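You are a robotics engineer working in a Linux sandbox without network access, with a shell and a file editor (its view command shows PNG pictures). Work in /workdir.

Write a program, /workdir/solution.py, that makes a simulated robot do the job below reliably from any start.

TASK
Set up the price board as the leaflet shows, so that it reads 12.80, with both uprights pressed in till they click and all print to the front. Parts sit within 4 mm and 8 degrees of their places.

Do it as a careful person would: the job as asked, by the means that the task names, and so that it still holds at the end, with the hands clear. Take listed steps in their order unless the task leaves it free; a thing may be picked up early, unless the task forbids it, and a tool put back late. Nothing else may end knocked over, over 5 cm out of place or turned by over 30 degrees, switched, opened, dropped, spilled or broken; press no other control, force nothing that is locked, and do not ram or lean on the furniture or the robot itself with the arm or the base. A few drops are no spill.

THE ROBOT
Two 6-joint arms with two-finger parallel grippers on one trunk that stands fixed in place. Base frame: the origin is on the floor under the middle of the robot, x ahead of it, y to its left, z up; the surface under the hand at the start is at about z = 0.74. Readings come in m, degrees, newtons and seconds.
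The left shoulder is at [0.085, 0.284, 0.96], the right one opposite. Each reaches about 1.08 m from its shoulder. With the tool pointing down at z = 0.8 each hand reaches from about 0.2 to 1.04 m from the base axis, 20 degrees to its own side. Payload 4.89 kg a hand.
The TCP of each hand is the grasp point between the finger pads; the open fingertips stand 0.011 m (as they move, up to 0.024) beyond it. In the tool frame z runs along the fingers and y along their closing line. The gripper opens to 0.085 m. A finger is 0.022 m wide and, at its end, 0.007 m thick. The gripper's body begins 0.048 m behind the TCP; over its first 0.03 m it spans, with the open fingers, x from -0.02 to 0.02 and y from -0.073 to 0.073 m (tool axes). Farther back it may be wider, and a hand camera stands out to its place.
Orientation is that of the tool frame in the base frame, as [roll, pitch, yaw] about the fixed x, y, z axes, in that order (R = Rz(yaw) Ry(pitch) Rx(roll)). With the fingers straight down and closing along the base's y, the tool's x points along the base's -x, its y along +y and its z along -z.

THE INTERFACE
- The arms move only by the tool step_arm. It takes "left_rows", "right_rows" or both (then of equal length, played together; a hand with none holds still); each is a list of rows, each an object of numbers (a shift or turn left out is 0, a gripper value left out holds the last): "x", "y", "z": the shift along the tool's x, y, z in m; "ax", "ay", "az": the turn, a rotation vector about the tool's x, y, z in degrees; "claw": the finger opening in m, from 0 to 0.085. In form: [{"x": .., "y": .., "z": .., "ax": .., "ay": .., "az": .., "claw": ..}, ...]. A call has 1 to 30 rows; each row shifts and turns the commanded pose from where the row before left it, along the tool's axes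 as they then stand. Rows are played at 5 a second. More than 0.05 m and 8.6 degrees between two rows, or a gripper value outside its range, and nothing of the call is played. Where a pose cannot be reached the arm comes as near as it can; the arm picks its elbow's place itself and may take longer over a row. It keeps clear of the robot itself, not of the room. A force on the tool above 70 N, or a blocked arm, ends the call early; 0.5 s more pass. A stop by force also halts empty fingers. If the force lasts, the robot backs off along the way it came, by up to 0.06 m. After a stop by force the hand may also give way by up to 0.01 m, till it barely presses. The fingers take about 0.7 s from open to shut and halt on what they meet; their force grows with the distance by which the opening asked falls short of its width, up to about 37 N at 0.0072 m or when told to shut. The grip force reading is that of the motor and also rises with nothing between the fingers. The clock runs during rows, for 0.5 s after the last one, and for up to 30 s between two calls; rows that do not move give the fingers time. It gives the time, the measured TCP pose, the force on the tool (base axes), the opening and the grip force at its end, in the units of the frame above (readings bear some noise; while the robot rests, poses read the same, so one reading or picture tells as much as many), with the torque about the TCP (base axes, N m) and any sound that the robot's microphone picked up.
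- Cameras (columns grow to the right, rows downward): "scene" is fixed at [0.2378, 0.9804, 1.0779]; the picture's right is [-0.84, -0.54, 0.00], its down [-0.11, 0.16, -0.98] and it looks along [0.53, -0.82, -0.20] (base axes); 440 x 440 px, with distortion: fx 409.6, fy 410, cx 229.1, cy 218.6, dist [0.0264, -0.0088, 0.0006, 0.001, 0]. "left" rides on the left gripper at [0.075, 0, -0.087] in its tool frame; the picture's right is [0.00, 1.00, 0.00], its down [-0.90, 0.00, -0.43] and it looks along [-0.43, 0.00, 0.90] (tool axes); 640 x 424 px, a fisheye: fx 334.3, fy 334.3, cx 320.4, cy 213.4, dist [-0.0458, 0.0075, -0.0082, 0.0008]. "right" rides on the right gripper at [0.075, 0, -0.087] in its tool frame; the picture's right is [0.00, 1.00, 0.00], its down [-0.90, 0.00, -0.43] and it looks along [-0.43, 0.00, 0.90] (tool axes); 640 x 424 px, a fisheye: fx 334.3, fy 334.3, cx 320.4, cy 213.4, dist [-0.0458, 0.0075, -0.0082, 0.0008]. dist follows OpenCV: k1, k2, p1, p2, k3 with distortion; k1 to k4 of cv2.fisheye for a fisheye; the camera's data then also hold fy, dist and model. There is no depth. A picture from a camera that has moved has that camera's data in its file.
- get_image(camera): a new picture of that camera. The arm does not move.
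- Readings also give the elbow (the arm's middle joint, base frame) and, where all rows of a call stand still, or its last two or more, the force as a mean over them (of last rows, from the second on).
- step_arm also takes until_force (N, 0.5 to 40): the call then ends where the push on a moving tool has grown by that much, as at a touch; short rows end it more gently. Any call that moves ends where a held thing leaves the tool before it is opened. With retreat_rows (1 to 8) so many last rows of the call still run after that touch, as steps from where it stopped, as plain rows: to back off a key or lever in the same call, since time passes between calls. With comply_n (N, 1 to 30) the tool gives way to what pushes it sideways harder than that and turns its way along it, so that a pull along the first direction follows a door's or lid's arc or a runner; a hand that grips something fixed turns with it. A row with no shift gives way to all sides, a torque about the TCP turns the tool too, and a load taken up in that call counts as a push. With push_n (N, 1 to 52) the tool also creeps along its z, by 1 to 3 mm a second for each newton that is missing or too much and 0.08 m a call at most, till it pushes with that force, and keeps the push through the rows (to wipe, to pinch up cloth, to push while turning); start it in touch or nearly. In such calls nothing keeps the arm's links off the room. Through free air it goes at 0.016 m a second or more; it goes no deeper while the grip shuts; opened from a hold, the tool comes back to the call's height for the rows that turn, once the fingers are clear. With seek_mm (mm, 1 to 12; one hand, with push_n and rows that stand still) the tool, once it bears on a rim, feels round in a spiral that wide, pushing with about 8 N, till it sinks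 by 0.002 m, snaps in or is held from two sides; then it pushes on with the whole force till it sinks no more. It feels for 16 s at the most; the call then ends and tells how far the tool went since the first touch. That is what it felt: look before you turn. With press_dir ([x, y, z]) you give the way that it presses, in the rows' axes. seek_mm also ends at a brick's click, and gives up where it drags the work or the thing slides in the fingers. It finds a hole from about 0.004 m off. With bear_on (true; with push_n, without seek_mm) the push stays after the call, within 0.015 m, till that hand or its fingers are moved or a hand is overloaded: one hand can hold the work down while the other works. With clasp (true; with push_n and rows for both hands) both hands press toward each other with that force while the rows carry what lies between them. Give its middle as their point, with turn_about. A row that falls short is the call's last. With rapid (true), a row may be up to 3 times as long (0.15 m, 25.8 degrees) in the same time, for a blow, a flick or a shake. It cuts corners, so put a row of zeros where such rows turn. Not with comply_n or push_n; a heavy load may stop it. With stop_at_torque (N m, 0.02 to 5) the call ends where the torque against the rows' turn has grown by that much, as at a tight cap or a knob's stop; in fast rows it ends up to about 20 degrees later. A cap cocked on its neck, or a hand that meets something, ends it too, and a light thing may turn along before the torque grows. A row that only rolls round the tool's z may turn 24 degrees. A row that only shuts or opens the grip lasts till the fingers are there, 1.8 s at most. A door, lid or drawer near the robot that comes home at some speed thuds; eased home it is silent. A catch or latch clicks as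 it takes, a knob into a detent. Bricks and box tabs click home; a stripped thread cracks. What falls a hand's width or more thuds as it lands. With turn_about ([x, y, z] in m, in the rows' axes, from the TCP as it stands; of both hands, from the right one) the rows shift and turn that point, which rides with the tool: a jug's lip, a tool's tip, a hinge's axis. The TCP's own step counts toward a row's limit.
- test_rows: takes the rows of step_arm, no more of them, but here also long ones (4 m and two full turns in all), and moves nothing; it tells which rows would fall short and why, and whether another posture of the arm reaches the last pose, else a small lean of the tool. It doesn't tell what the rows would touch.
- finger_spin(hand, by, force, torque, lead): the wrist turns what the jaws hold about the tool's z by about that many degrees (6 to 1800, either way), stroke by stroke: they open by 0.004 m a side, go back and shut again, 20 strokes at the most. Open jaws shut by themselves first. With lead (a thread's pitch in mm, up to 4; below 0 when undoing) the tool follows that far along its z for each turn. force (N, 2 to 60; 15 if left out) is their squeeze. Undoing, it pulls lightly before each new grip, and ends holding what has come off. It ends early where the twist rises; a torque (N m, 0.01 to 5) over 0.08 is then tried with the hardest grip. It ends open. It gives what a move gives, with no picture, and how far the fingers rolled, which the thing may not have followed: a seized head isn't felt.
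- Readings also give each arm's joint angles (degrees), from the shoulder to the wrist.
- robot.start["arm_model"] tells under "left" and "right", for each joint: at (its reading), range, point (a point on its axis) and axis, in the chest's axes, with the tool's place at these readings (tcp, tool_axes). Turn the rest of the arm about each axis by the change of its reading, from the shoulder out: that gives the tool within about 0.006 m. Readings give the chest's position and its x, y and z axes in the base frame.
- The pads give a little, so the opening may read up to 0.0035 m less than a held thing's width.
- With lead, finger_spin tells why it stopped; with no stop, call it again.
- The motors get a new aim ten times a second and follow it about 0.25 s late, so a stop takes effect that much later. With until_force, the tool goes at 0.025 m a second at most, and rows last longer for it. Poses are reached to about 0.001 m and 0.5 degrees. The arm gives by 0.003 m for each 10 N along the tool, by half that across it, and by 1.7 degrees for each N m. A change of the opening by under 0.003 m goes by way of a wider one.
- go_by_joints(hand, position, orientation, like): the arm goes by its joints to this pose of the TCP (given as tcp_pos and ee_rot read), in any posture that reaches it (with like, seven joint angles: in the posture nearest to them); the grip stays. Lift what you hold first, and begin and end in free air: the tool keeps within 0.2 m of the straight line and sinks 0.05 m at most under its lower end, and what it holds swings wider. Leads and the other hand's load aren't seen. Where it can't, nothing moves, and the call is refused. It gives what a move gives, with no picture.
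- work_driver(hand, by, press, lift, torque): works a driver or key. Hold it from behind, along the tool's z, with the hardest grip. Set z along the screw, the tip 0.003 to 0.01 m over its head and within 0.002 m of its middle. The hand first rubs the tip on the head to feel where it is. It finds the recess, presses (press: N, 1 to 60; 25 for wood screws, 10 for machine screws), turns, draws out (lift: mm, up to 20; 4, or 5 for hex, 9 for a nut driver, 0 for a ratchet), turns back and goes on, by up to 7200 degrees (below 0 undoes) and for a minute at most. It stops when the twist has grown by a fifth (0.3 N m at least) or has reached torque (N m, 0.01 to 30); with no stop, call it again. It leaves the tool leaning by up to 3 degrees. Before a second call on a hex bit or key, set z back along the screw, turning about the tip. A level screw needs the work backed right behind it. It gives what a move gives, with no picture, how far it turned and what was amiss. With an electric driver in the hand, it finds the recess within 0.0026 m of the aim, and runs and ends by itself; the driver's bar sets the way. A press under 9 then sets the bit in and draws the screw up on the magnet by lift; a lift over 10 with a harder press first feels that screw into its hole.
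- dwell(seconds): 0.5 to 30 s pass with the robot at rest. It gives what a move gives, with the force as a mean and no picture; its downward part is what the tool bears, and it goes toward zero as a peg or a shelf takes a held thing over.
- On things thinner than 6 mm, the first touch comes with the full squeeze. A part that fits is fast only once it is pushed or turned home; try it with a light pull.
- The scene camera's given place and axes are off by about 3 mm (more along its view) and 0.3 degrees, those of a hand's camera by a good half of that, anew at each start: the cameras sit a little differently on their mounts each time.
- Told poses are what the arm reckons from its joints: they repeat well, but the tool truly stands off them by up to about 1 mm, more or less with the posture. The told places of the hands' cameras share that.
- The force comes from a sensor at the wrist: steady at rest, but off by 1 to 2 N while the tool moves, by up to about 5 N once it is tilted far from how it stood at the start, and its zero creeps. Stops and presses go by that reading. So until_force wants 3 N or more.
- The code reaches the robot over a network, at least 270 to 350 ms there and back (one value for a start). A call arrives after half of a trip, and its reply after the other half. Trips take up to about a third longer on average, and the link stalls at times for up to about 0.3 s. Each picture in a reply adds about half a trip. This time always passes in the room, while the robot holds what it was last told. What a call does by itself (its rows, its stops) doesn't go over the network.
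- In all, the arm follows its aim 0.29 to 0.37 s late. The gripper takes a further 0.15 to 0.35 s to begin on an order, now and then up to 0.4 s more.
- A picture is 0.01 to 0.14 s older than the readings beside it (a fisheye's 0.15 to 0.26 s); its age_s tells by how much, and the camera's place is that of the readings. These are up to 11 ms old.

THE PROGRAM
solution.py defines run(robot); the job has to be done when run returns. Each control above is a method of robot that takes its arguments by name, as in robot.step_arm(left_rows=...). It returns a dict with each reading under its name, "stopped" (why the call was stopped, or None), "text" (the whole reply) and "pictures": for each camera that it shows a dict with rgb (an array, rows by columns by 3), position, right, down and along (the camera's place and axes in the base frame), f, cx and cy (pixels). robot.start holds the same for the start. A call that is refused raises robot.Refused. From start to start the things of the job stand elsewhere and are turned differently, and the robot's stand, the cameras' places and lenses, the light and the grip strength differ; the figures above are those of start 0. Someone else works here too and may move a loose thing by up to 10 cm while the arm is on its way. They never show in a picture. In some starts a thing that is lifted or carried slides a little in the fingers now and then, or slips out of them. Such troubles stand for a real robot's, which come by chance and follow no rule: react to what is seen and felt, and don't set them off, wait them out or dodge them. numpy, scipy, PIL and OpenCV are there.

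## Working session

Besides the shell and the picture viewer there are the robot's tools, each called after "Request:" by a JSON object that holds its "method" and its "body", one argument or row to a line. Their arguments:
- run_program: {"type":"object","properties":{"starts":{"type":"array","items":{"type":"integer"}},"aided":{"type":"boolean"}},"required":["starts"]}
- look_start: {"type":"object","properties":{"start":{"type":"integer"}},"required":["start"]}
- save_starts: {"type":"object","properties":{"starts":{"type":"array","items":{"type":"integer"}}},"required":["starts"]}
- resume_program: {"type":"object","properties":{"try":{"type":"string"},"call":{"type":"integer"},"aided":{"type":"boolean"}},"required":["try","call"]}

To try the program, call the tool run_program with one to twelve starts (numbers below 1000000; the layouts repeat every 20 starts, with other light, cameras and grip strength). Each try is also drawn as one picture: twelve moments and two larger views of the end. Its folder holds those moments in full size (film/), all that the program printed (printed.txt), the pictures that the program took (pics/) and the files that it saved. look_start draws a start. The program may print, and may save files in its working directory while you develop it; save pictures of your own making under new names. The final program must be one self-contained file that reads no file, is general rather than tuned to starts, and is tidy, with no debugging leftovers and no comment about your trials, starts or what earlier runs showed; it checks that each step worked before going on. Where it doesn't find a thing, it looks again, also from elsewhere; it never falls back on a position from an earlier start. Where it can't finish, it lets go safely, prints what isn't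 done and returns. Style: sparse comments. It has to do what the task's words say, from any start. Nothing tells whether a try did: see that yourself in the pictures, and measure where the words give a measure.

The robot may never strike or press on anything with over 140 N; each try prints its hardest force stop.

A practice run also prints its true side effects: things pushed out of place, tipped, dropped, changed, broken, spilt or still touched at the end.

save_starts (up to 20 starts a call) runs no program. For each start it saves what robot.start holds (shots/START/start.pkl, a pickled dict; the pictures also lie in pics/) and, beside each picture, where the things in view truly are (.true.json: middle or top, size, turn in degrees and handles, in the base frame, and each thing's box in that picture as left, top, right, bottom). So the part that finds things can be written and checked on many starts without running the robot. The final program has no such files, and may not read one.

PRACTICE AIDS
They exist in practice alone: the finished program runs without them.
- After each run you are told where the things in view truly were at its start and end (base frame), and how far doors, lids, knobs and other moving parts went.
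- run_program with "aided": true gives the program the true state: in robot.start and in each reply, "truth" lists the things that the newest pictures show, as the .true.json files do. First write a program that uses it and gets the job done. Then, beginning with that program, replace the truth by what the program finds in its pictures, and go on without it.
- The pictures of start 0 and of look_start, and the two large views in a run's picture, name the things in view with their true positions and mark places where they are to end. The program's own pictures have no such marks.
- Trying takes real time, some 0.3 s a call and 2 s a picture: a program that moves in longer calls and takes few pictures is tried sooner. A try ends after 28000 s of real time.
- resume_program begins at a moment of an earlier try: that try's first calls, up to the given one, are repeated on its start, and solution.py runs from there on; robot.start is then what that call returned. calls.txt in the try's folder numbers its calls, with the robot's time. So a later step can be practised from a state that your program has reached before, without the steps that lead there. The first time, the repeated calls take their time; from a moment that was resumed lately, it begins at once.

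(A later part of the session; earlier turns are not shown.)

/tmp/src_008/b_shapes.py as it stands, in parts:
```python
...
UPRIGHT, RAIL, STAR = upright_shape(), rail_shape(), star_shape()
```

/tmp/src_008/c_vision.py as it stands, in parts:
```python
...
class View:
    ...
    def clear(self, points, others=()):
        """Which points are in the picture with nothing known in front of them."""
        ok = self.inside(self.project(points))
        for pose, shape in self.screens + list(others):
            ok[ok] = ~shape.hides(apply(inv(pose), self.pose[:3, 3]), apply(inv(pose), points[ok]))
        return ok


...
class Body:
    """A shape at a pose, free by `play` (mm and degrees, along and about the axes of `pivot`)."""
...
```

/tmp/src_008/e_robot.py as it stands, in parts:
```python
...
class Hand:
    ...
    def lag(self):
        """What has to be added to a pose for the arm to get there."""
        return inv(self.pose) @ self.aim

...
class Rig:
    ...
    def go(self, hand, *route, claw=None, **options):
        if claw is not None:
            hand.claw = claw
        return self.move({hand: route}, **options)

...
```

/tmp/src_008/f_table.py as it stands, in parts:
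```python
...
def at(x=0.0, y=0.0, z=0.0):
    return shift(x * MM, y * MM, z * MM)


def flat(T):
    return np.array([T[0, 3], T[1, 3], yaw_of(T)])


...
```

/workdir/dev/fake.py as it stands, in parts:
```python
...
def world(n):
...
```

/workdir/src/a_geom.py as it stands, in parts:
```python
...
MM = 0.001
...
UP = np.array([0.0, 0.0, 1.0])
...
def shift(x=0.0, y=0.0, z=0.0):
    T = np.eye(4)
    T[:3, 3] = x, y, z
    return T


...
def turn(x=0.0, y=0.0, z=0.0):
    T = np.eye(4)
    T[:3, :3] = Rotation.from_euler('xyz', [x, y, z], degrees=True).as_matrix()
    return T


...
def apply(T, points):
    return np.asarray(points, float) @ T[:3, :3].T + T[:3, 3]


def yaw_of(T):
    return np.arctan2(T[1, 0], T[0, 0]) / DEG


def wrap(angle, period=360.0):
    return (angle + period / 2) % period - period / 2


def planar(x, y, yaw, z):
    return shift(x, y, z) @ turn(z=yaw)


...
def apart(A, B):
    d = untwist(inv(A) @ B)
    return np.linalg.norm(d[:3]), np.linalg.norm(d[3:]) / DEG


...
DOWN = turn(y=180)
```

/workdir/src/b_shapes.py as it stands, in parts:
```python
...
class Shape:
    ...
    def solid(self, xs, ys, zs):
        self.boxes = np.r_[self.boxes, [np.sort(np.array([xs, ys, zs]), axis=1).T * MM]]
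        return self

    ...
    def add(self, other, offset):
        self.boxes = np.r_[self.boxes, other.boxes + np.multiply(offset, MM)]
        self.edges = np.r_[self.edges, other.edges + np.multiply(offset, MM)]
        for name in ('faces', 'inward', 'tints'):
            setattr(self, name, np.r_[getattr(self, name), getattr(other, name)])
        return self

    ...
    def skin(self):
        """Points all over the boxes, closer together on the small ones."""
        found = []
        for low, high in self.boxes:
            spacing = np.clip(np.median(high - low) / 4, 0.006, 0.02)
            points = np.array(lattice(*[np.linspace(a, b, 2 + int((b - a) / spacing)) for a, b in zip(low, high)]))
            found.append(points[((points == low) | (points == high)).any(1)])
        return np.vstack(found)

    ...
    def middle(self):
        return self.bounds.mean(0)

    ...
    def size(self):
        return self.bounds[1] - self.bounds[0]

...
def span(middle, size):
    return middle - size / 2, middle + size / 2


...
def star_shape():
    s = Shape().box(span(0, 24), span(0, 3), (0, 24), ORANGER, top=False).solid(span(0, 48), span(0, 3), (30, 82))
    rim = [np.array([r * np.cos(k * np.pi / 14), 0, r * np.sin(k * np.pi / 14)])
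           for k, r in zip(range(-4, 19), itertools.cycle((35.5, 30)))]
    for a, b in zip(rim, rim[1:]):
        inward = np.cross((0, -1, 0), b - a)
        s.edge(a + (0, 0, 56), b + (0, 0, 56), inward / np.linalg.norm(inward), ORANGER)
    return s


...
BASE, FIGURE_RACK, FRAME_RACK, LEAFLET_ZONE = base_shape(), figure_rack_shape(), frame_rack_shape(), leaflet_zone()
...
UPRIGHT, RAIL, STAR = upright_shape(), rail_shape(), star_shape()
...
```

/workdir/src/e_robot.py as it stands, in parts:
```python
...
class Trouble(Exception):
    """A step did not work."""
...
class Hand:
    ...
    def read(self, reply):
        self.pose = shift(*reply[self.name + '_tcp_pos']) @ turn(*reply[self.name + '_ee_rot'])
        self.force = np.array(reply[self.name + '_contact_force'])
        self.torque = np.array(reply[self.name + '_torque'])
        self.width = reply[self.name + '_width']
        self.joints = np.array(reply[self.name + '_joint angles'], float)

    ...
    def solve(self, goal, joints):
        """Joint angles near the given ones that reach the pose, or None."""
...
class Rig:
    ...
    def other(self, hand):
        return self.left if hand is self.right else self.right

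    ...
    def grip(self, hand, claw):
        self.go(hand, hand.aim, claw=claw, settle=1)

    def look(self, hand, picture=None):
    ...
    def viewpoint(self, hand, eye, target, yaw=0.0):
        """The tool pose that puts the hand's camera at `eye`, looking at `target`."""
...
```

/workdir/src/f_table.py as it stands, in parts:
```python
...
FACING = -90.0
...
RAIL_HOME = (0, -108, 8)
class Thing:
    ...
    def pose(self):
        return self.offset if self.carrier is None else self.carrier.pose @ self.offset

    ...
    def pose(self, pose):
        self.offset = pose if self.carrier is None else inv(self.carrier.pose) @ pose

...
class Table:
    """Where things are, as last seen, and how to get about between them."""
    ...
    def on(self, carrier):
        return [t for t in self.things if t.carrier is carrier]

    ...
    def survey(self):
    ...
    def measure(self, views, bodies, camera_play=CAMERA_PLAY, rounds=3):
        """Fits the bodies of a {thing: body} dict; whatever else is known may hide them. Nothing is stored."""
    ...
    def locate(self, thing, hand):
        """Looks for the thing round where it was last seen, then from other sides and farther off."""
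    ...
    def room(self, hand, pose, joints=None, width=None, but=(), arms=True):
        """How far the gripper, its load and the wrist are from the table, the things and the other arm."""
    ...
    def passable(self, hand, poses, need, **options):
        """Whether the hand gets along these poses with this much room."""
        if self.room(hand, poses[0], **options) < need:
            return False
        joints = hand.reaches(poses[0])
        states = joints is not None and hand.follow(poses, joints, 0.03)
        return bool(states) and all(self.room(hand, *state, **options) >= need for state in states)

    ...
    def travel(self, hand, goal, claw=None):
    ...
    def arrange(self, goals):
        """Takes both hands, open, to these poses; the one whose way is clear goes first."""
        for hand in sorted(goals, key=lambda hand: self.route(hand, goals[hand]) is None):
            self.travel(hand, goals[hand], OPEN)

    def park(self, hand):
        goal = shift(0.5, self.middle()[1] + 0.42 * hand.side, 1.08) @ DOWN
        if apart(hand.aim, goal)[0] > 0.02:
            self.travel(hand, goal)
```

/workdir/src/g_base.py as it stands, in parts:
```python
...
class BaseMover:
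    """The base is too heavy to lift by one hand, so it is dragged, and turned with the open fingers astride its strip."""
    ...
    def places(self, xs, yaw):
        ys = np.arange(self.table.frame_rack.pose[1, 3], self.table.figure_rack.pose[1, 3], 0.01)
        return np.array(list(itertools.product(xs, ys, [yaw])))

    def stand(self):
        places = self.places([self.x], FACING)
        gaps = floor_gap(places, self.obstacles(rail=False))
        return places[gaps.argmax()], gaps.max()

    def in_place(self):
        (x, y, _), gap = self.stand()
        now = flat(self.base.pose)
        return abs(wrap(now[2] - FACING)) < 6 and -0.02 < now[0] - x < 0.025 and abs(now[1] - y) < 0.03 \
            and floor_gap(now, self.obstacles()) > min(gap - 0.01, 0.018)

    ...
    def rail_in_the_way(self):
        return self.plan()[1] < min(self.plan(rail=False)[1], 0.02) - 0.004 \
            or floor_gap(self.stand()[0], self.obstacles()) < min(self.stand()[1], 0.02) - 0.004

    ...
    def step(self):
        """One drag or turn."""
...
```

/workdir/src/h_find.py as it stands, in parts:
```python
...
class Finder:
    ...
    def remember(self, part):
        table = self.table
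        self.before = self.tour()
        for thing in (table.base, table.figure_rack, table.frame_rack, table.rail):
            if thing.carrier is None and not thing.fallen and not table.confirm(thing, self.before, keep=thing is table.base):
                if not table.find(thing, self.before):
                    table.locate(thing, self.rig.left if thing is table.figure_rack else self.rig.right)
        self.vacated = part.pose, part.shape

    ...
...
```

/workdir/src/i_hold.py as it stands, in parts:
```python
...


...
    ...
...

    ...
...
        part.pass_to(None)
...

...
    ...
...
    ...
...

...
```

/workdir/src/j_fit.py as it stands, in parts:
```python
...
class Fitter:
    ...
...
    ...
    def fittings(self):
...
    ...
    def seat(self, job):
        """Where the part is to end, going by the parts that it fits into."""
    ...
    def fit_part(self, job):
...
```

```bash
        changes = [change_map(probe, before, table.z, self.vacated) for probe, before in zip(probes, self.before)]
        region, above = region_scorer(probes, changes, shape), support_scorer([], shape, table.z)
        starts = np.vstack([fallen_poses(probes, changes, shape, table.z), likely])
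        return region, climb(lambda poses: region(poses) + 0.002 * above(poses), starts, (8, 8, 8, 8, 8, 8), shape.middle, 60)[1]

    def pin_down(self, part, views, region, poses):
        """The body that best suits the near pictures, starting from these poses."""
        table, shape = self.table, part.shape
        near = [solid for solid in table.solids() if gap(poses[0], shape, *solid) < FAR]
        edges, support = edge_scorer([Probe(view, table.solids()) for view in views], shape), support_scorer(near, shape, table.z)
        starts = np.vstack([poses, scatter(np.repeat(poses, 1500 // len(poses), axis=0), 4, shape.middle, np.random.default_rng(0))])
        poses = climb(lambda P: edges(P) + 10 * region(P) + 1.5 * support(P), starts, 2.5, shape.middle, 30, 12)[1]
        body = Body(shape, poses[0], (2, 2, 2, 2, 2, 2), shift(*shape.middle), reach=4)
        return body, table.measure(views, {part: body})

    def seek(self, part, likely=()):
        table, shape = self.table, part.shape
        region, poses = self.rough_poses(part, self.tour(), [self.vacated[0], *likely])
        spots = carry(poses, shape.middle[None])[:, 0]
        groups = [np.array([pose]) for pose in (self.vacated[0], *likely)]
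        while len(poses):
            near = np.linalg.norm(spots - spots[0], axis=1) < 0.05
            groups.append(poses[near])
            poses, spots = poses[~near], spots[~near]
        first = len(likely) + 1
        for group in (groups[first:first + 1] + groups[:first] + groups[first + 1:])[:5]:
            views = self.close_views(apply(group[0], shape.middle))
            if len(views) > 1:
                body, views = self.pin_down(part, views, region, group)
                if body.match > 0.5 and body.seen > 20:
                    part.pose, part.lost, part.fallen = body.pose, False, True
                    part.sightings = [(view, body.pose) for view in views]
                    return
        raise Trouble(f'the {part.name} fell and was not found again')
E
cat > src/i_hold.py <<'E'


# ---------------------------------------------------------------- taking parts up and passing them between the hands

STANDOFF = 65
HANDOVER_COST = 4


@dataclasses.dataclass
class Grip:
    """The tool's pose in a part's frame. `feels`: the fingertips end at the far face and feel for what is under it."""
    pose: np.ndarray
    width: float
    cost: float
    feels: bool


@functools.lru_cache(None)
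def grips(shape):
    """All the ways to pinch one of the shape's boxes."""
    found, axes = [], np.eye(3)
    pad = np.array(lattice(np.linspace(-10, 10, 11), np.linspace(-35, -1, 18))) * MM
    for box, (a, u, v), side, tilt in lattice(shape.boxes, itertools.permutations(range(3)), (1, -1), (0, -15, 15, -30, 30, -48, 48)):
        size, middle = box[1] - box[0], box.mean(0)
        if size[a] > 0.076:
            continue
        along = side * axes[v] * np.cos(tilt * DEG) + axes[u] * np.sin(tilt * DEG)
        frame = np.c_[np.cross(axes[a], along), axes[a], along]
        points, corner = pad @ frame[:, ::2].T, 0.011 * abs(np.sin(tilt * DEG))
        depths = {0.031 + corner / 2, 0.024, 0.018, 0.011, min(size[v] - 0.5 * MM, 0.018)}
        for depth, offset in lattice(sorted(depths), np.array((0, -12, 12, -24, 24, -45, 45, -80, 80)) * MM):
            tip = side * axes[v] * (depth - corner - size[v] / 2)
            inside = np.abs(tip + points)[:, v] < size[v] / 2
            if abs(offset) > size[u] / 2 - 0.006 or not inside.any():
                continue
            tip[u] = offset - points[inside, u].mean()
            touch = np.all(np.abs(tip + points) <= size / 2, axis=1)
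            pose = shift(*middle + tip - along * tip_depth(size[a]))
            pose[:3, :3] = frame
            if touch.any() and points[touch].dot(along).max() > -0.02 \
                    and gripper_shape(size[a] + 0.006).nearest(apply(inv(pose), shape.skin)) > 0.002:
                lever = np.linalg.norm(middle + tip + points[touch].mean(0) - shape.middle)
                cost = size[a] / 0.03 + lever / 0.025 + 3 * (1 - np.sqrt(touch.mean())) + abs(tilt) / 90
                found += [Grip(pose @ turn(z=flip), size[a], cost, abs(depth - size[v]) < 0.002) for flip in (0, 180)]
    return found


def strain(hand, tools):
    """How awkward these poses of the tool are for this arm: least when it points down, its camera outward or back."""
    x, z = tools[..., :3, 0], tools[..., :3, 2]
    return 3 * (1 + z[..., 2]) + 2 * np.maximum(hand.side * z[..., 1], 0) + 2 * np.maximum(-z[..., 0], 0) \
        + 0.8 * np.abs(z[..., 1]) + 0.3 * (1 + x[..., 0]) ** 2 - 0.1 * hand.side * x[..., 1]


def compatible(first, second):
    """Whether two hands can hold a part with these grips, and come and go."""
    shapes = [gripper_shape(min(grip.width + 0.014, OPEN)) for grip in (first, second)]
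    return all(gap(first.pose @ at(z=-a), shapes[0], second.pose @ at(z=-b), shapes[1]) > 0.003
               for a, b in ((0, 0), (0, 20), (20, 0), (0, 45), (45, 0)))


class Handler:
    def __init__(self, table, finder):
        self.table, self.rig, self.finder = table, table.rig, finder

    def holder(self, part):
        return part.carrier if part.carrier in self.rig.hands else None

    def hold_on(self, part):
        return Grip(inv(part.offset), part.carrier.holds, 0, False)

    def lose(self, part):
        """After a slip: the part's place is unknown, and the hands go up."""
        part.pass_to(None)
        part.lost = True
        for hand in self.rig.hands:
            hand.holds = 0.0
        self.rig.move({hand: [at(z=50) @ hand.aim] for hand in self.rig.hands})

    def opening(self, hand, part, grip):
        """The finger opening with which the hand can get to this grip and lift the part; None if it can't."""
        tool = part.pose @ grip.pose @ at(z=-1.5 * grip.feels)
        path = [tool, tool @ at(z=-STANDOFF), tool, at(z=45) @ tool]
        for width in np.minimum(grip.width + np.array((0.022, 0.012, 0.007)), OPEN):
            if self.table.passable(hand, path, 0.0015, width=width, but=[part], arms=False):
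                return width
        return None

    def choose(self, part, merit):
        """The best (hand, grip, opening) to take the part with; `merit(hand, grip)` gives (cost, check) for its use."""
        options, spare = [], None
        for hand, grip in lattice(self.rig.hands, grips(part.shape)):
            tool = part.pose @ grip.pose
            if tool[2, 2] < -0.3:
                cost = grip.cost + strain(hand, tool) + 4 * max(hand.side * (self.table.middle()[1] - tool[1, 3]), 0)
                extra, check = merit(hand, grip)
                options += [(cost + HANDOVER_COST, hand, grip, None)] + [(cost + extra, hand, grip, check)] * (extra < HANDOVER_COST)
        for _, hand, grip, check in sorted(options, key=lambda option: option[0]):
            opening = self.opening(hand, part, grip)
            if opening and (check is None or check()):
                return hand, grip, opening
        raise Trouble(f'the {part.name} lies where it cannot be gripped')

    def close_on(self, hand, part, grip):
        """From the standoff: goes in and grips. Backs off again and tells False if that fails."""
        rig, opening = self.rig, hand.claw
        tool = part.pose @ grip.pose
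        rig.go(hand, tool @ at(z=5 - STANDOFF) @ hand.lag(), settle=1)
        rig.go(hand, tool @ at(z=-40) @ hand.lag(), settle=1, until_force=None)
        growth = (tip_depth(grip.width) - tip_depth(opening)) / MM
        goal = tool @ at(z=(growth + 4) * grip.feels)
        touched = rig.go(hand, goal @ hand.lag(), step=0.005, until_force=7)
        if not touched or (inv(tool) @ hand.pose)[2, 3] > -0.004:
            if grip.feels or touched:
                rig.go(hand, hand.aim @ at(z=-growth - 0.2), settle=1)
            rig.grip(hand, 0.0)
            if abs(hand.width - grip.width) < max(0.0025, 0.1 * grip.width) and hand.width > 0.0015:
                return True
            rig.grip(hand, opening)
        rig.go(hand, hand.aim @ at(z=-STANDOFF), step=0.02)
        return False

    def take(self, part, merit, prepare=None):
        """One try at taking the part from where it stands or lies."""
        table, rig = self.table, self.rig
        hand, grip, opening = self.choose(part, merit)
        if not (prepare and prepare(hand, grip)):
            table.park(rig.other(hand))
        planned = part.pose
        table.travel(hand, planned @ grip.pose @ at(z=-STANDOFF), opening)
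        source = part.carrier or part
        if not table.confirm(source, [rig.look(hand)]) and not part.fallen:
            table.locate(source, hand)
            return
        if apart(planned, part.pose)[0] > 0.008:
            return
        if self.close_on(hand, part, grip):
            part.carrier, part.offset, hand.holds = hand, inv(grip.pose), hand.width
            rig.go(hand, at(z=42) @ hand.aim, step=0.012)
        elif part.fallen:
            part.lost = True

    def release(self, part, carrier):
        hand = part.carrier
        part.pass_to(carrier)
        claw, hand.holds = min(hand.holds + 0.014, OPEN), 0.0
        self.rig.grip(hand, claw)
        self.rig.go(hand, hand.aim @ at(z=-STANDOFF), step=0.015)

    def lay(self, part, pose):
        """Lowers the held part at this pose till it touches, and lets go."""
        hand = part.carrier
        self.table.travel(hand, at(z=50) @ pose @ inv(part.offset))
        self.rig.go(hand, at(z=-60) @ hand.aim, step=0.005, until_force=6)
        self.release(part, None)

    def measure_held(self, part, views, others=(), wide=True):
        """Fits the held part, which may have slid in the fingers, and the other things' bodies. Stores nothing."""
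        grip, poses, results = inv(part.offset), [part.pose], []
        if wide:
            probes = [Probe(view, self.table.solids(but=[part])) for view in views]
            poses.append(slide_search(probes, part.shape, part.pose, grip))
        for pose in poses:
            bodies = {thing: copy.copy(body) for thing, body in dict(others).items()}
            bodies[part] = Body(part.shape, pose, (3, 1, 3, 0.7, 3, 0.7), grip, reach=6)
            results.append((bodies, self.table.measure(views, bodies)))
        worth = [bodies[part].seen * bodies[part].match * bias for (bodies, _), bias in zip(results, (1.1, 1))]
        return results[np.argmax(worth)]

    def meet(self, part, visits):
        """Holds the part out and brings the other hand near it. A visit is (cost, pose in the part's frame, opening).
        Returns the index of the one that was made."""
        table, rig, giver = self.table, self.rig, part.carrier
        taker, held = rig.other(giver), inv(part.offset)
        turns = np.tile(np.eye(4), (4000, 1, 1))
        turns[:, :3, :3] = Rotation.from_quat(np.random.default_rng(0).normal(size=(4000, 4))).as_matrix()
        options = []
        for index, (cost, pose, _) in enumerate(visits):
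            costs = cost + strain(giver, turns @ held) + strain(taker, turns @ pose)
            options += [(costs[k] + 8 * z + abs(y), index, shift(*table.middle() + (x, y, z)) @ turns[k] @ shift(*-part.shape.middle))
                        for k in np.argsort(costs)[:5] for x, y, z in lattice((0.1, 0.18), (0,), (0.15, 0.24, 0.33))]
        table.park(taker)
        for _, index, place in sorted(options, key=lambda option: option[0])[:400]:
            _, pose, opening = visits[index]
            joints = giver.reaches(place @ held)
            if joints is None or not table.passable(giver, [place @ held, place @ held @ at(z=-STANDOFF)], 0.03):
                continue
            with giver.supposing(place @ held, joints):
                path = [place @ pose @ at(z=-back) for back in (0, STANDOFF)]
                taker.claw = opening
                way = table.passable(taker, path, 0.002, width=opening, but=[part]) and table.route(taker, path[1])
            if way and table.route(giver, place @ held):
                table.travel(giver, place @ held)
                rig.go(taker, *way)
                return index
        raise Trouble(f'the hands cannot meet with the {part.name}')

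    def sight_held(self, part):
        """Measures the part that is held out, with both cameras."""
        bodies, views = self.measure_held(part, [self.rig.look(hand) for hand in self.rig.hands])
        if bodies[part].match > 0.4:
            part.pose = bodies[part].pose
            if part.sightings is not None:
                part.sightings += [(view, part.pose) for view in views]

    def recognise(self, part):
        """Settles which way a part is turned if its sightings tell. Else gives the turnings to be looked at."""
        ways = turnings(part.shape)
        scores = [[likeness(mark, view, pose @ way) for mark in part.marks for view, pose in part.sightings] for way in ways]
        best = np.array([max((s for s in row if s is not None), default=-1) for row in scores])
        if best.max() > max(0.5, np.sort(best)[-2] + 0.15):
            part.offset, part.sightings = part.offset @ ways[best.argmax()], None
            return []
        return [way for way, score in zip(ways, best) if score < 0] or ways

    def inspect(self, part):
        """Shows the held part to the other hand's camera till it is known which way it is turned."""
        viewer, held = self.rig.other(part.carrier), self.hold_on(part)
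        for lap in range(5):
            ways = self.recognise(part)
            if not ways:
                return
            visits = []
            for way, mark, lean, bearing in lattice(ways, part.marks, (20, 45), np.arange(0, 360, 45) + 20 * lap):
                points, normal = apply(way, mark.points[::7]), way[:3, :3] @ mark.normal
                frame = shift(*points.mean(0)) @ twist(np.r_[0, 0, 0, Rotation.align_vectors([-normal], [UP])[0].as_rotvec()])
                camera = frame @ turn(z=bearing) @ turn(x=lean) @ shift(z=-0.15)
                hidden = gripper_shape(held.width).hides(apply(inv(held.pose), camera[:3, 3]), apply(inv(held.pose), points))
                if hidden.mean() < 0.35:
                    visits += [(lean / 30 + 4 * hidden.mean() + 2 * np.random.rand() * bool(lap),
                                camera @ turn(z=roll) @ inv(viewer.mount), OPEN) for roll in (0, 90, 180, 270)]
            self.meet(part, visits)
            self.sight_held(part)
        if self.recognise(part):
            raise Trouble(f'it cannot be seen which way the {part.name} is turned')

    def hand_over(self, part, merit):
        """Passes the part to the other hand: into a grip that serves, else into one from which that can be had."""
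        rig, giver, held = self.rig, part.carrier, self.hold_on(part)
        taker = rig.other(giver)

        def serving(hand):
            options = sorted(((*merit(hand, grip), grip) for grip in grips(part.shape)), key=lambda o: o[0] + o[2].cost)
            return ((cost + grip.cost, grip) for cost, check, grip in options if cost < HANDOVER_COST and check())

        offers = list(itertools.islice(((cost, grip) for cost, grip in serving(taker) if compatible(held, grip)), 16))
        if not offers:
            goals = [grip for _, grip in itertools.islice(serving(giver), 8)]
            offers = ((grip.cost, grip) for grip in sorted(grips(part.shape), key=lambda grip: grip.cost)
                      if compatible(held, grip) and any(compatible(grip, goal) for goal in goals))
            offers = list(itertools.islice(offers, 30))
        grip = offers[self.meet(part, [(cost, grip.pose, min(grip.width + 0.016, OPEN)) for cost, grip in offers])][1]
        planned = part.pose
        self.sight_held(part)
        if apart(planned, part.pose)[0] > 0.003 and not compatible(self.hold_on(part), grip):
            return
        if self.close_on(taker, part, grip):
            claw, giver.holds = min(giver.holds + 0.012, OPEN), 0.0
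            part.carrier, part.offset, taker.holds = taker, inv(grip.pose), taker.width
            rig.grip(giver, claw)
            rig.go(giver, giver.aim @ at(z=-STANDOFF), step=0.015)
E
cat > src/j_fit.py <<'E'


# ---------------------------------------------------------------- fitting the parts

PRICE = '1280'
SEAT = 16
UPRIGHT_TOP = SEAT + 200
HOVER, HIGH_HOVER = 12, 45


@dataclasses.dataclass
class Fitting:
    """Where a part goes (mm, in the base's frame), and from where that is watched: (bearing, rise, distance)."""
    part: Thing
    seat: tuple
    mouth: float
    eyes: list
    mates: list = ()
    clicks: bool = False
    clicked: bool = False

    @property
    def depth(self):
        return self.mouth - self.seat[2]


class Fitter:
    def __init__(self, table):
        self.table, self.rig = table, table.rig
        self.finder = Finder(table)
        self.handler = Handler(table, self.finder)

    def learn_prints(self, rack, hand):
        """Notes the print of the plates in a rack."""
        table = self.table
        for bearing in (0, 15, -15):
            view = table.overlook(hand, apply(rack.pose, (0, -0.03, 0.04)), (bearing,), 0.2)
            if view is not None and table.confirm(rack, [view]):
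                for part in table.on(rack):
                    if part.shape not in MARKS:
                        width, thickness, height = part.shape.size / MM
                        low = 30 if part is table.star else 16 * (rack is table.figure_rack)
                        points = face_points((0, -thickness / 2, (low + height) / 2), (width - 6, 0, height - low - 6))
                        points = points[part.shape.distance(points) < MM]
                        points = points[view.clear(apply(part.pose, points), table.solids(but=[part]))]
                        part.marks = [Mark(points, np.array([0, -1, 0]), shades(view, apply(part.pose, points)))]
                return
            table.locate(rack, hand)
        raise Trouble(f'the {rack.name} could not be seen from near')

    def read_tiles(self):
        """The tiles by their figures."""
        tiles = self.table.tiles
        lines = [np.vstack([np.linspace(a, b, 30) for stroke in strokes for a, b in zip(stroke, stroke[1:])])
                 for strokes in STROKES.values()]
        scores = np.array([[np.corrcoef(np.exp(-cdist(mark.points[:, ::2] / MM, line).min(1) ** 2 / 12), -mark.shades[:, 1])[0, 1]
                            for mark in (tile.marks[0] for tile in tiles)] for line in lines])
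        order = linear_sum_assignment(-scores)[1]
        if scores[range(len(lines)), order].min() < 0.5:
            raise Trouble('the figures could not be read')
        for figure, i in zip(STROKES, order):
            tiles[i].name = f'tile {figure}'
        return {figure: tiles[i] for figure, i in zip(STROKES, order)}

    def fittings(self):
        """The leaflet's steps, in their order."""
        table, tiles = self.table, self.read_tiles()
        low, side = [(25, 25, 230), (40, 30, 230), (10, 20, 250)], [(75, 25, 265), (90, 28, 280), (60, 25, 300)]
        front, near = [(12, 15, 270), (25, 20, 270), (0, 25, 270)], [(20, 22, 230), (35, 25, 230), (5, 25, 250)]
        row = zip([tiles[figure] for figure in PRICE] + [table.unit], SLOTS)
        return [Fitting(tile, (x, STRIP_Y, SEAT), STRIP_TOP, low) for tile, x in row][::-1] \
            + [Fitting(upright, (x, SOCKET_Y, SEAT), SOCKET_TOP, side, clicks=True)
               for upright, x in zip(table.uprights, (SOCKET_X, -SOCKET_X))] \
            + [Fitting(part, (0, SOCKET_Y, z), UPRIGHT_TOP, front, table.uprights)
               for part, z in ((table.name_panel, 84), (table.offer_panel, 158), (table.rail, UPRIGHT_TOP - 16))] \
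            + [Fitting(table.star, (0, SOCKET_Y, UPRIGHT_TOP - 10), UPRIGHT_TOP + 6, near, [table.rail])]

    def seat(self, job):
        """Where the part is to end, going by the parts that it fits into."""
        pose = self.table.base.pose @ at(*job.seat)
        if len(job.mates) == 2:
            ends = sorted(apply(inv(pose), [apply(mate.pose, (0, 0, 0.195)) for mate in job.mates]).tolist())
            middle, way = np.mean(ends, axis=0), np.subtract(ends[1], ends[0])
            return pose @ planar(*middle[:2], np.arctan2(way[1], way[0]) / DEG, 0)
        if job.mates:
            x, y, yaw = flat(inv(pose) @ job.mates[0].pose)
            return pose @ planar(x, y, wrap(yaw, 180), 0)
        return pose

    def twin(self, job, hand, grip):
        """The part's turn about its height, if it has no front, that makes this grip easiest at the seat."""
        ways = [turn()] + [turn(z=180)] * (job.part.shape in MARKS)
        return min(ways, key=lambda way: strain(hand, self.seat(job) @ way @ grip.pose))

    def merit(self, job, hand, grip):
        """The cost of fitting the part with this grip, and a function that checks that it can be done."""
        if job.part.sightings is not None or grip.width > 2 * job.part.shape.size.min():
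            return np.inf, None
        tool = self.seat(job) @ self.twin(job, hand, grip) @ grip.pose
        path = [tool, tool @ at(z=-STANDOFF), tool, at(z=job.depth + HIGH_HOVER) @ tool]
        return strain(hand, tool), lambda: self.table.passable(hand, path, 0.001, width=grip.width + 0.014, but=[job.part], arms=False)

    def serves(self, job, hand, grip):
        cost, check = self.merit(job, hand, grip)
        return cost < HANDOVER_COST + 1 and check()

    def watch(self, job, hand, grip=None, choice=0):
        """Brings the other hand's camera to where it sees the part go in, out of the way of a hand with this grip."""
        table, observer = self.table, self.rig.other(hand)
        target = apply(table.base.pose, np.multiply((*job.seat[:2], job.mouth), MM))
        tools = [] if grip is None else [self.seat(job) @ at(z=z) @ self.twin(job, hand, grip) @ grip.pose for z in (0, job.depth + HIGH_HOVER)]
        states = [(tool, hand.reaches(tool)) for tool in tools]
        eyes = job.eyes[choice % len(job.eyes):] + job.eyes[:choice % len(job.eyes)]
        for bearing, rise, distance in eyes + lattice((50, 75, 100, 0), (25, 40), (280, 340)):
            bearing = bearing * hand.side + yaw_of(table.base.pose) - FACING
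            eye = target + turn(y=rise, z=bearing)[:3, :3] @ (-distance * MM, 0, 0)
            goal = self.rig.viewpoint(observer, eye, target + 0.03 * UP, bearing)
            joints, clear = observer.reaches(goal), True
            for tool, posture in states:
                with hand.supposing(tool, posture):
                    clear = clear and joints is not None and table.room(observer, goal, joints, OPEN) > 0.012 \
                        and not gripper_shape(grip.width).hides(apply(inv(tool), eye), apply(inv(tool), [target]))[0]
            if clear and apart(goal, observer.aim)[0] < 0.01:
                return True
            observer.claw = OPEN
            way = clear and table.route(observer, goal)
            if way and not self.rig.go(observer, *way):
                return True
        return False

    def sight(self, job, wide=True):
        """Measures the part and what it goes into with both cameras. Tells whether all of them were made out."""
        table, part = self.table, job.part
        views = [self.rig.look(hand) for hand in self.rig.hands]
        others = {mate: Body(mate.shape, mate.pose, (1.5, 1.5, 0.7, 0.5, 0.5, 0.7), reach=6) for mate in job.mates}
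        others[table.base] = Body(BASE, table.base.pose, (3, 3, 0.5, 0.1, 0.1, 1))
        if self.handler.holder(part):
            bodies = self.handler.measure_held(part, views, others, wide)[0]
        else:
            results = [{**{thing: copy.copy(body) for thing, body in others.items()}, part: Body(part.shape, pose, (2,) * 6, reach=6)}
                       for pose in (self.seat(job), part.pose)]
            for bodies in results:
                table.measure(views, bodies)
            bodies = max(results, key=lambda bodies: bodies[part].seen * bodies[part].match)
        if min(bodies[thing].match for thing in [part] + list(job.mates or [table.base])) < 0.42:
            return False
        for thing, body in bodies.items():
            if body.match >= 0.42:
                thing.pose = body.pose
        return True

    def offset(self, job):
        """The part's bottom corners from the seat's: the greatest way aside, and the heights of its two ends, in mm."""
        half = job.part.shape.size[0] / 2
        ends = np.array([(-half, 0, 0), (half, 0, 0)])
        off = (apply(inv(self.seat(job)) @ job.part.pose, ends) - ends) / MM
        return np.linalg.norm(off[:, :2], axis=1).max(), off[:, 2]

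    def engaged(self, job):
        aside, heights = self.offset(job)
        return aside < 4.5 and heights.max() < job.depth - 4 and apart(self.seat(job), job.part.pose)[1] < 9

    def bring(self, job, height, force):
        """Moves the held part to this height over its seat. Tells whether something stopped it."""
        hand = job.part.carrier
        goal = self.seat(job) @ at(z=height) @ inv(job.part.offset) @ hand.lag()
        return self.rig.go(hand, goal, step=0.005, spin=2, until_force=force)

    def insert(self, job, attempt):
        """Carries the held part to its seat, lets it in and lets go. It stays in the hand if that fails."""
        table, rig, handler, part = self.table, self.rig, self.handler, job.part
        hand = part.carrier
        self.watch(job, hand, handler.hold_on(part), attempt)
        part.offset = part.offset @ self.twin(job, hand, handler.hold_on(part))
        table.travel(hand, self.seat(job) @ at(z=job.depth + HIGH_HOVER) @ inv(part.offset))
        if not self.sight(job):
            handler.sight_held(part)
            if not table.confirm(table.base, [rig.look(rig.other(hand))]):
                table.locate(table.base, rig.other(hand))
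            return
        if not self.serves(job, hand, handler.hold_on(part)):
            return
        for _ in range(3):
            if self.bring(job, job.depth + HOVER, 8):
                rig.go(hand, at(z=20) @ hand.aim)
            if self.sight(job) and self.offset(job)[0] < 2.5 and np.abs(self.offset(job)[1] - job.depth - HOVER).max() < 4:
                break
        else:
            return
        rig.clicked = False
        stopped = self.bring(job, job.depth + 4, 8) or self.bring(job, job.depth - 11, 10)
        if not (stopped or len(job.mates) == 2) or self.sight(job) and self.engaged(job):
            if stopped:
                rig.go(hand, at(z=-self.offset(job)[1].max() - 5) @ hand.aim, step=0.003, until_force=12)
            else:
                self.bring(job, -5, 10)
            if job.clicks and not rig.clicked:
                rig.go(hand, at(z=-12) @ hand.aim, step=0.003, until_force=20)
            job.clicked = rig.clicked
            rig.go(hand, at(z=max(hand.force[2], 0) * 0.3) @ hand.aim, settle=1)
            handler.release(part, table.base)
        else:
            rig.go(hand, at(z=30) @ hand.aim, step=0.01)

    def press(self, job, hand):
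        """Presses on the part's top with the shut fingers, at its higher end."""
        table, rig, part = self.table, self.rig, job.part
        heights = self.offset(job)[1]
        x = np.clip((heights[1] - heights[0]) * 30, -80, 80) * (len(job.mates) == 2)
        for yaw in (180, 0, 90, -90):
            top = apply(part.pose, (x * MM, 0, part.shape.bounds[1, 2]))
            tool = shift(*top) @ turn(z=yaw_of(table.base.pose) + yaw) @ DOWN @ shift(z=-tip_depth(0))
            path = [at(z=z) @ tool for z in (-heights.max(), 20)]
            if table.passable(hand, path, 0.001, width=0.0, but=[part]):
                table.travel(hand, path[1], 0.0)
                rig.clicked = False
                rig.go(hand, at(z=-heights.max() - 12) @ tool, step=0.003, until_force=25 if job.clicks else 14)
                job.clicked |= rig.clicked
                rig.go(hand, at(z=40) @ tool)
                return

    def finish(self, job, hand):
        """Looks at the part that was let go, and presses it home if need be. Tells whether it sits."""
        part = job.part
        for presses in range(3):
            seen = self.sight(job) or self.watch(job, hand, None, presses + 1) and self.sight(job)
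            if not seen or not self.engaged(job):
                break
            if self.offset(job)[1].max() < 2.2 and (job.clicked or not job.clicks or presses):
                return True
            self.press(job, hand)
        part.pass_to(None)
        part.lost = True
        return False

    def fit_part(self, job):
        handler, part = self.handler, job.part
        merit, problem = functools.partial(self.merit, job), 'it did not go in'
        self.finder.remember(part)
        for attempt in range(12):
            try:
                if part.lost:
                    self.finder.seek(part, [self.seat(job)])
                    handler.recognise(part)
                if not handler.holder(part):
                    handler.take(part, merit, lambda hand, grip: self.serves(job, hand, grip) and self.watch(job, hand, grip))
                if handler.holder(part) and part.sightings is not None:
                    handler.inspect(part)
                hand = handler.holder(part)
                if hand and not self.serves(job, hand, handler.hold_on(part)):
                    handler.hand_over(part, merit)
                elif hand:
                    self.insert(job, attempt)
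                    if not handler.holder(part) and self.finish(job, hand):
                        return
            except Dropped:
                handler.lose(part)
            except Trouble as trouble:
                problem = trouble
        raise Trouble(f'the {part.name} is not fitted: {problem}')
E
cat > /tmp/e.py <<'E'
exec(open('/workdir/dev/fake.py').read())
for n,s in dict(tile=TILE,name=NAME_PANEL,offer=OFFER_PANEL,up=UPRIGHT,rail=RAIL,star=STAR).items():
    t0=time.time(); g=grips(s); print(n,len(g),len(s.skin),'%.1f'%(time.time()-t0),sum(x.feels for x in g))
print(len(gripper_shape(0.03).skin),len(BASE.skin),len(FRAME_RACK.skin),len(LEAFLET_ZONE.skin))
E
python3 /tmp/e.py
```

```text
tile 1560 96 0.2 224
name 2124 156 0.3 252
offer 1900 276 0.3 252
up 1792 488 0.6 248
rail 1496 816 0.7 180
star 1250 144 0.2 158
1246 1234 1172 3128
```

```bash
cd /workdir && python3 - <<'E'
def sub(f,a,b,n=1):
    s=open(f).read(); assert a in s,(f,a); open(f,'w').write(s.replace(a,b,n))
sub('src/h_find.py',', keep=thing is table.base','')
sub('src/b_shapes.py','''.solid(span(0, 48), span(0, 3), (30, 82))
''','''
    s.solid(span(0, 48), span(0, 3), (30, 82)).solid(span(0, 69), span(0, 3), span(56, 4))
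''')
sub('src/b_shapes.py','''        found = []
        for low, high in self.boxes:''','''        found = [np.unique(self.edges.reshape(-1, 3), axis=0)]
        for low, high in self.boxes:''')
sub('src/i_hold.py','abs(offset) > size[u] / 2 - 0.006','abs(offset) > max(size[u] / 2 - 0.006, 0)')
sub('src/i_hold.py',"""        rig.go(hand, tool @ at(z=-40) @ hand.lag(), settle=1, until_force=None)
""","")
s=open('src/j_fit.py').read()
s+='''
    def clear_rail(self):
        """Lays the top rail on the frame rack, out of the base's way."""
        table, handler, rail = self.table, self.handler, self.table.rail
        home = table.frame_rack.pose @ at(*RAIL_HOME) @ shift(*RAIL.middle)

        def place():
            swing = turn(z=wrap(yaw_of(home) - yaw_of(rail.pose), 180))
            return shift(*home[:3, 3]) @ swing @ shift(*-apply(rail.pose, RAIL.middle)) @ rail.pose

        def merit(hand, grip):
            tool = place() @ grip.pose
            return 0, lambda: table.passable(hand, [at(z=z) @ tool for z in (3, 50)], 0.001, width=0.04, but=[rail], arms=False)

        self.finder.remember(rail)
        for _ in range(6):
            try:
                if not handler.holder(rail):
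                    handler.take(rail, merit)
                if handler.holder(rail):
                    handler.lay(rail, place())
                    if not rail.fallen:
                        return table.locate(rail, self.rig.right)
                    return self.finder.seek(rail)
            except Dropped:
                handler.lose(rail)
                self.finder.seek(rail)
        raise Trouble('the top rail could not be moved out of the way')

    def misplaced(self, jobs):
        """Looks at the whole board from the front. Gives the parts that are not seen in their places."""
        table, rig = self.table, self.rig
        target, facing = apply(table.base.pose, (0, 0, 0.12)), yaw_of(table.base.pose) - FACING
        table.arrange({hand: rig.viewpoint(hand, target + turn(y=25, z=facing - 35 * hand.side)[:3, :3] @ (-0.38, 0, 0),
                                           target + 0.03 * UP, facing - 35 * hand.side) for hand in rig.hands})
        bodies = {job.part: Body(job.part.shape, job.part.pose, (1.5,) * 6, reach=4) for job in jobs}
        bodies[table.base] = Body(BASE, table.base.pose, (3, 3, 0.5, 0.1, 0.1, 1))
        table.measure([rig.look(hand) for hand in rig.hands], bodies)
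        table.base.pose = bodies[table.base].pose
        for job in jobs:
            job.part.pose = bodies[job.part].pose
        return [job.part for job in jobs
                if bodies[job.part].match < 0.3 or apart(job.part.pose, table.base.pose @ at(*job.seat))[0] > 0.004]

    def let_go(self):
        """Lays whatever is still held on the table behind the board, and takes the hands away."""
        table = self.table
        for part in [part for hand in self.rig.hands for part in table.on(hand)]:
            way = table.middle() + (0.18, 0, 0) - apply(part.pose, part.shape.middle)
            way[2] = table.z - apply(part.pose, part.shape.skin)[:, 2].min()
            try:
                table.park(self.rig.other(part.carrier))
                self.handler.lay(part, shift(*way) @ part.pose)
            except Dropped:
                self.handler.lose(part)
        table.arrange({hand: table.parking(hand) for hand in self.rig.hands})
'''
open('src/j_fit.py','w').write(s)
sub('src/f_table.py','''    def park(self, hand):
        goal = shift(0.5, self.middle()[1] + 0.42 * hand.side, 1.08) @ DOWN
        if apart(hand.aim, goal)[0] > 0.02:
            self.travel(hand, goal)
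''','''    def parking(self, hand):
        return shift(0.5, self.middle()[1] + 0.42 * hand.side, 1.1) @ DOWN

    def park(self, hand):
        if apart(hand.aim, self.parking(hand))[0] > 0.02:
            self.travel(hand, self.parking(hand))
''')
open('src/k_run.py','w').write('''

# ---------------------------------------------------------------- the job

def place_base(table, fitter):
    mover = BaseMover(table)
    for _ in range(14):
        if mover.in_place():
            return
        if mover.rail_in_the_way():
            fitter.clear_rail()
        else:
            mover.step()
    raise Trouble('the base could not be turned to the front')


def run(robot):
    table = Table(Rig(robot))
    fitter = Fitter(table)
    undone = ['all parts']
    try:
        table.survey()
        place_base(table, fitter)
        fitter.learn_prints(table.figure_rack, table.rig.left)
        fitter.learn_prints(table.frame_rack, table.rig.right)
        jobs = fitter.fittings()
        for i, job in enumerate(jobs):
            undone = [job.part.name for job in jobs[i:]]
            fitter.fit_part(job)
        undone = []
        undone = [part.name for part in fitter.misplaced(jobs)]
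    except (Trouble, robot.Refused) as trouble:
        print('Stopped:', trouble)
    if table.edge is not None:
        try:
            fitter.let_go()
        except (Trouble, robot.Refused) as trouble:
            print('The hands are not clear:', trouble)
    print('Not in place: ' + ', '.join(undone) if undone else 'The price board is set up.')
''')
E
cat > /tmp/a.py <<'E'
exec(open('/workdir/dev/fake.py').read())
import sys
def fakefit(rig,t):
    f=Fitter(t); f.read_tiles=lambda:dict(zip('871024',t.tiles)); f.sight=lambda *a,**k:True
    t.locate=lambda *a:None
    h=f.handler
    oc=h.close_on
    def close_on(hand,part,grip):
        rig.grip=lambda hh,c:(setattr(hh,'claw',c),setattr(hh,'width',max(c,grip.width) if c==0 else c))
        g=grip.pose; LOG.append('%s:%s c%s d%s p%s'%(part.name[:6],hand.name[0],np.round(g[:3,1]).astype(int),g[:3,2].round(1),(g[:3,3]/MM).round()))
        return oc(hand,part,grip)
    h.close_on=close_on
    def play(paths,**o):
        for hh,p in paths.items():
            j=hh.joints
            for T in p:
                j=hh.solve(T,j)
                if j is None: raise Exception('unreachable')
            hh.joints=j; hh.pose=hh.aim=p[-1]; hh.width=max(hh.claw,hh.holds)
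            rig.rows=getattr(rig,'rows',0)+len(p)
    rig.play=play
    def finish(job,hand): job.part.pose=f.seat(job); return True
    f.finish=finish
    h.sight_held=lambda p:None
    return f
LOG=[]
if __name__=='__main__':
  for n in eval(sys.argv[1]):
    rig,t=world(n); m=BaseMover(t); t0=time.time(); f=fakefit(rig,t); LOG.clear()
    try:
        if m.rail_in_the_way(): f.clear_rail(); t.rail.pose=planar(*flat(t.rail.pose),0.748)
        t.base.pose=planar(*m.stand()[0],0.74)
        jobs=f.fittings()
        for job in jobs: f.fit_part(job)
        f.let_go()
    except Trouble as e: print('TROUBLE',e)
    print(n,'%.1fs'%(time.time()-t0),rig.rows); 
    for l in LOG: 
        k=l.split(':',1)
        if l not in globals().setdefault('SEEN',set()): print('   ',l); SEEN.add(l)
E
python3 /tmp/a.py "[0,7]"
```

```text
Traceback (most recent call last):
  File "/tmp/a.py", line 34, in <module>
    for job in jobs: f.fit_part(job)
                     ~~~~~~~~~~^^^^^
  File "/workdir/src/j_fit.py", line 246, in fit_part
    handler.take(part, merit, lambda hand, grip: self.serves(job, hand, grip) and self.watch(job, hand, grip))
    ~~~~~~~~~~~~^^^^^^^^^^^^^^^^^^^^^^^^^^^^^^^^^^^^^^^^^^^^^^^^^^^^^^^^^^^^^^^^^^^^^^^^^^^^^^^^^^^^^^^^^^^^^^
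  File "/workdir/src/i_hold.py", line 125, in take
    hand, grip, opening = self.choose(part, merit)
                          ~~~~~~~~~~~^^^^^^^^^^^^^
  File "/workdir/src/i_hold.py", line 97, in choose
    options += [(cost + HANDOVER_COST, hand, grip, None)] + [(cost + extra, hand, grip, check)] * (extra < HANDOVER_COST)
                                                            ~~~~~~~~~~~~~~~~~~~~~~~~~~~~~~~~~~~~^~~~~~~~~~~~~~~~~~~~~~~~~
TypeError: can't multiply sequence by non-int of type 'numpy.bool'
```

```bash
cd /workdir && python3 - <<'E'
def sub(f,a,b,n=1):
    s=open(f).read(); assert a in s,(f,a); open(f,'w').write(s.replace(a,b,n))
sub('src/i_hold.py','''                options += [(cost + HANDOVER_COST, hand, grip, None)] + [(cost + extra, hand, grip, check)] * (extra < HANDOVER_COST)
''','''                options.append((cost + HANDOVER_COST, hand, grip, None))
                if extra < HANDOVER_COST:
                    options.append((cost + extra, hand, grip, check))
''')
sub('src/i_hold.py',"options, spare = [], None","options = []")
E
python3 /tmp/a.py "[0,7]"
```

```text
0 18.3s 1646
    unit t:l c[0 1 0] d[ 0.  0. -1.] p[ 0.  0. 59.]
    figure:l c[0 1 0] d[ 0.  0. -1.] p[ 0.  0. 59.]
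    uprigh:r c[ 0 -1  0] d[ 0.  0. -1.] p[  0.   0. 191.]
    name p:r c[ 0 -1  0] d[ 0.  0. -1.] p[ 0.  0. 67.]
    offer :r c[ 0 -1  0] d[ 0.  0. -1.] p[ 0.  0. 33.]
    top ra:r c[ 0 -1  0] d[ 0.  0. -1.] p[ 0.  0. 28.]
    star:l c[0 1 0] d[ 0.  0. -1.] p[ 0.  0. 75.]
7 15.8s 1770
    top ra:r c[0 1 0] d[ 0.  0. -1.] p[ 0.  0. 28.]
```

```bash
cd /workdir && cat > /tmp/e.py <<'E'
__name__='x'
exec(open('/tmp/a.py').read())
rig,t=world(0); m=BaseMover(t); f=fakefit(rig,t); t.base.pose=planar(*m.stand()[0],0.74)
jobs=f.fittings()
for j in jobs[:5]: j.part.carrier=t.base; j.part.pose=f.seat(j)
job=jobs[5]; part=job.part; hand=rig.right; O=[]
for g in grips(UPRIGHT):
    tool=part.pose@g.pose; e,c=f.merit(job,hand,g)
    O.append((g.cost+strain(hand,tool)+e,g,c))
O.sort(key=lambda o:o[0])
for c,g,ch in O[:25]:
    tool=part.pose@g.pose
    print('%.2f %.2f'%(c,g.cost),g.pose[:3,0],g.pose[:3,1],g.pose[:3,2],g.pose[:3,3]/MM,f.handler.opening(hand,part,g),ch(),t.room(hand,tool,width=0.04,but=[part],arms=False))
E
python3 /tmp/e.py
```

```text
4.34 3.94 [1. 0. 0.] [ 0. -1.  0.] [ 0.  0. -1.] [  0.     0.   191.29] 0.036 True 0.06
4.44 2.86 [ 0.   -0.74 -0.67] [-1. -0. -0.] [ 0.    0.67 -0.74] [  0.   -17.84 109.84] 0.041999999999999996 True 0.030477923857190288
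4.54 3.94 [-1.  0.  0.] [0. 1. 0.] [ 0.  0. -1.] [  0.     0.   191.29] 0.036 True 0.06
4.71 4.71 [ 0. -1.  0.] [-1. -0.  0.] [ 0.  0. -1.] [  0.     0.   191.16] 0.041999999999999996 True 0.034635716417991964
4.75 3.17 [ 0.   -0.74 -0.67] [-1. -0. -0.] [ 0.    0.67 -0.74] [  0.   -20.34 109.64] 0.041999999999999996 True 0.032632128241048844
4.81 3.23 [ 0.   -0.74 -0.67] [-1. -0. -0.] [ 0.    0.67 -0.74] [  0.   -17.84 121.84] 0.041999999999999996 True 0.030477923857190288
4.84 4.44 [1. 0. 0.] [ 0. -1.  0.] [ 0.  0. -1.] [  0.     0.   198.29] 0.036 True 0.06
4.84 3.26 [ 0.   -0.74 -0.67] [-1. -0. -0.] [ 0.    0.67 -0.74] [  0.   -17.84  97.84] 0.041999999999999996 True 0.030477923857190288
5.04 4.44 [-1.  0.  0.] [0. 1. 0.] [ 0.  0. -1.] [  0.     0.   198.29] 0.036 True 0.06
5.09 3.51 [ 0.   -0.74 -0.67] [-1. -0. -0.] [ 0.    0.67 -0.74] [  0.   -20.34 121.64] 0.041999999999999996 True 0.032632128241048844
5.11 4.91 [ 0.   -0.97 -0.26] [-1. -0. -0.] [ 0.    0.26 -0.97] [  0.    -1.93 191.76] 0.041999999999999996 True 0.03454406071848731
5.13 3.55 [ 0.   -0.74 -0.67] [-1. -0. -0.] [ 0.    0.67 -0.74] [  0.   -20.34  97.64] 0.041999999999999996 True 0.032632128241048844
5.13 5.13 [ 0. -1.  0.] [-1. -0.  0.] [ 0.  0. -1.] [  0.     0.   198.16] 0.041999999999999996 True 0.03662116992336126
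5.15 2.00 [ 0.   -0.5  -0.87] [-1. -0. -0.] [ 0.    0.87 -0.5 ] [  0.    -9.42 105.37] 0.041999999999999996 True 0.03385967854913248
5.28 3.70 [ 0.   -0.74 -0.67] [-1. -0. -0.] [ 0.    0.67 -0.74] [  0.   -17.84 133.84] 0.041999999999999996 True 0.030477923857190288
5.29 4.89 [1. 0. 0.] [ 0. -1.  0.] [ 0.  0. -1.] [  0.     0.   204.29] 0.036 True 0.06
5.32 3.74 [ 0.   -0.74 -0.67] [-1. -0. -0.] [ 0.    0.67 -0.74] [  0.   -17.84  85.84] 0.041999999999999996 True 0.030477923857190288
5.34 2.19 [ 0.   -0.5  -0.87] [-1. -0. -0.] [ 0.    0.87 -0.5 ] [  0.   -15.42 106.91] 0.041999999999999996 True 0.033461794891504866
5.38 4.36 [ 0.97  0.   -0.26] [ 0. -1. -0.] [-0.26  0.   -0.97] [  1.97   0.   191.89] 0.036 True 0.05784392664752807
5.49 4.89 [-1.  0.  0.] [0. 1. 0.] [ 0.  0. -1.] [  0.     0.   204.29] 0.036 True 0.06
5.51 5.51 [ 0. -1.  0.] [-1. -0.  0.] [ 0.  0. -1.] [  0.    -0.   204.16] 0.041999999999999996 True 0.03924762779819348
5.56 3.98 [ 0.   -0.74 -0.67] [-1. -0. -0.] [ 0.    0.67 -0.74] [  0.   -20.34 133.64] 0.041999999999999996 True 0.032632128241048844
5.59 2.44 [ 0.   -0.5  -0.87] [-1. -0. -0.] [ 0.    0.87 -0.5 ] [  0.    -9.42 117.37] 0.041999999999999996 True 0.03424241808733979
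5.60 4.02 [ 0.   -0.74 -0.67] [-1. -0. -0.] [ 0.    0.67 -0.74] [  0.   -20.34  85.64] 0.041999999999999996 True 0.02974943401927609
5.62 5.42 [ 0.   -0.97 -0.26] [-1. -0. -0.] [ 0.    0.26 -0.97] [  0.    -3.   200.18] 0.041999999999999996 True 0.03697012078349458
```

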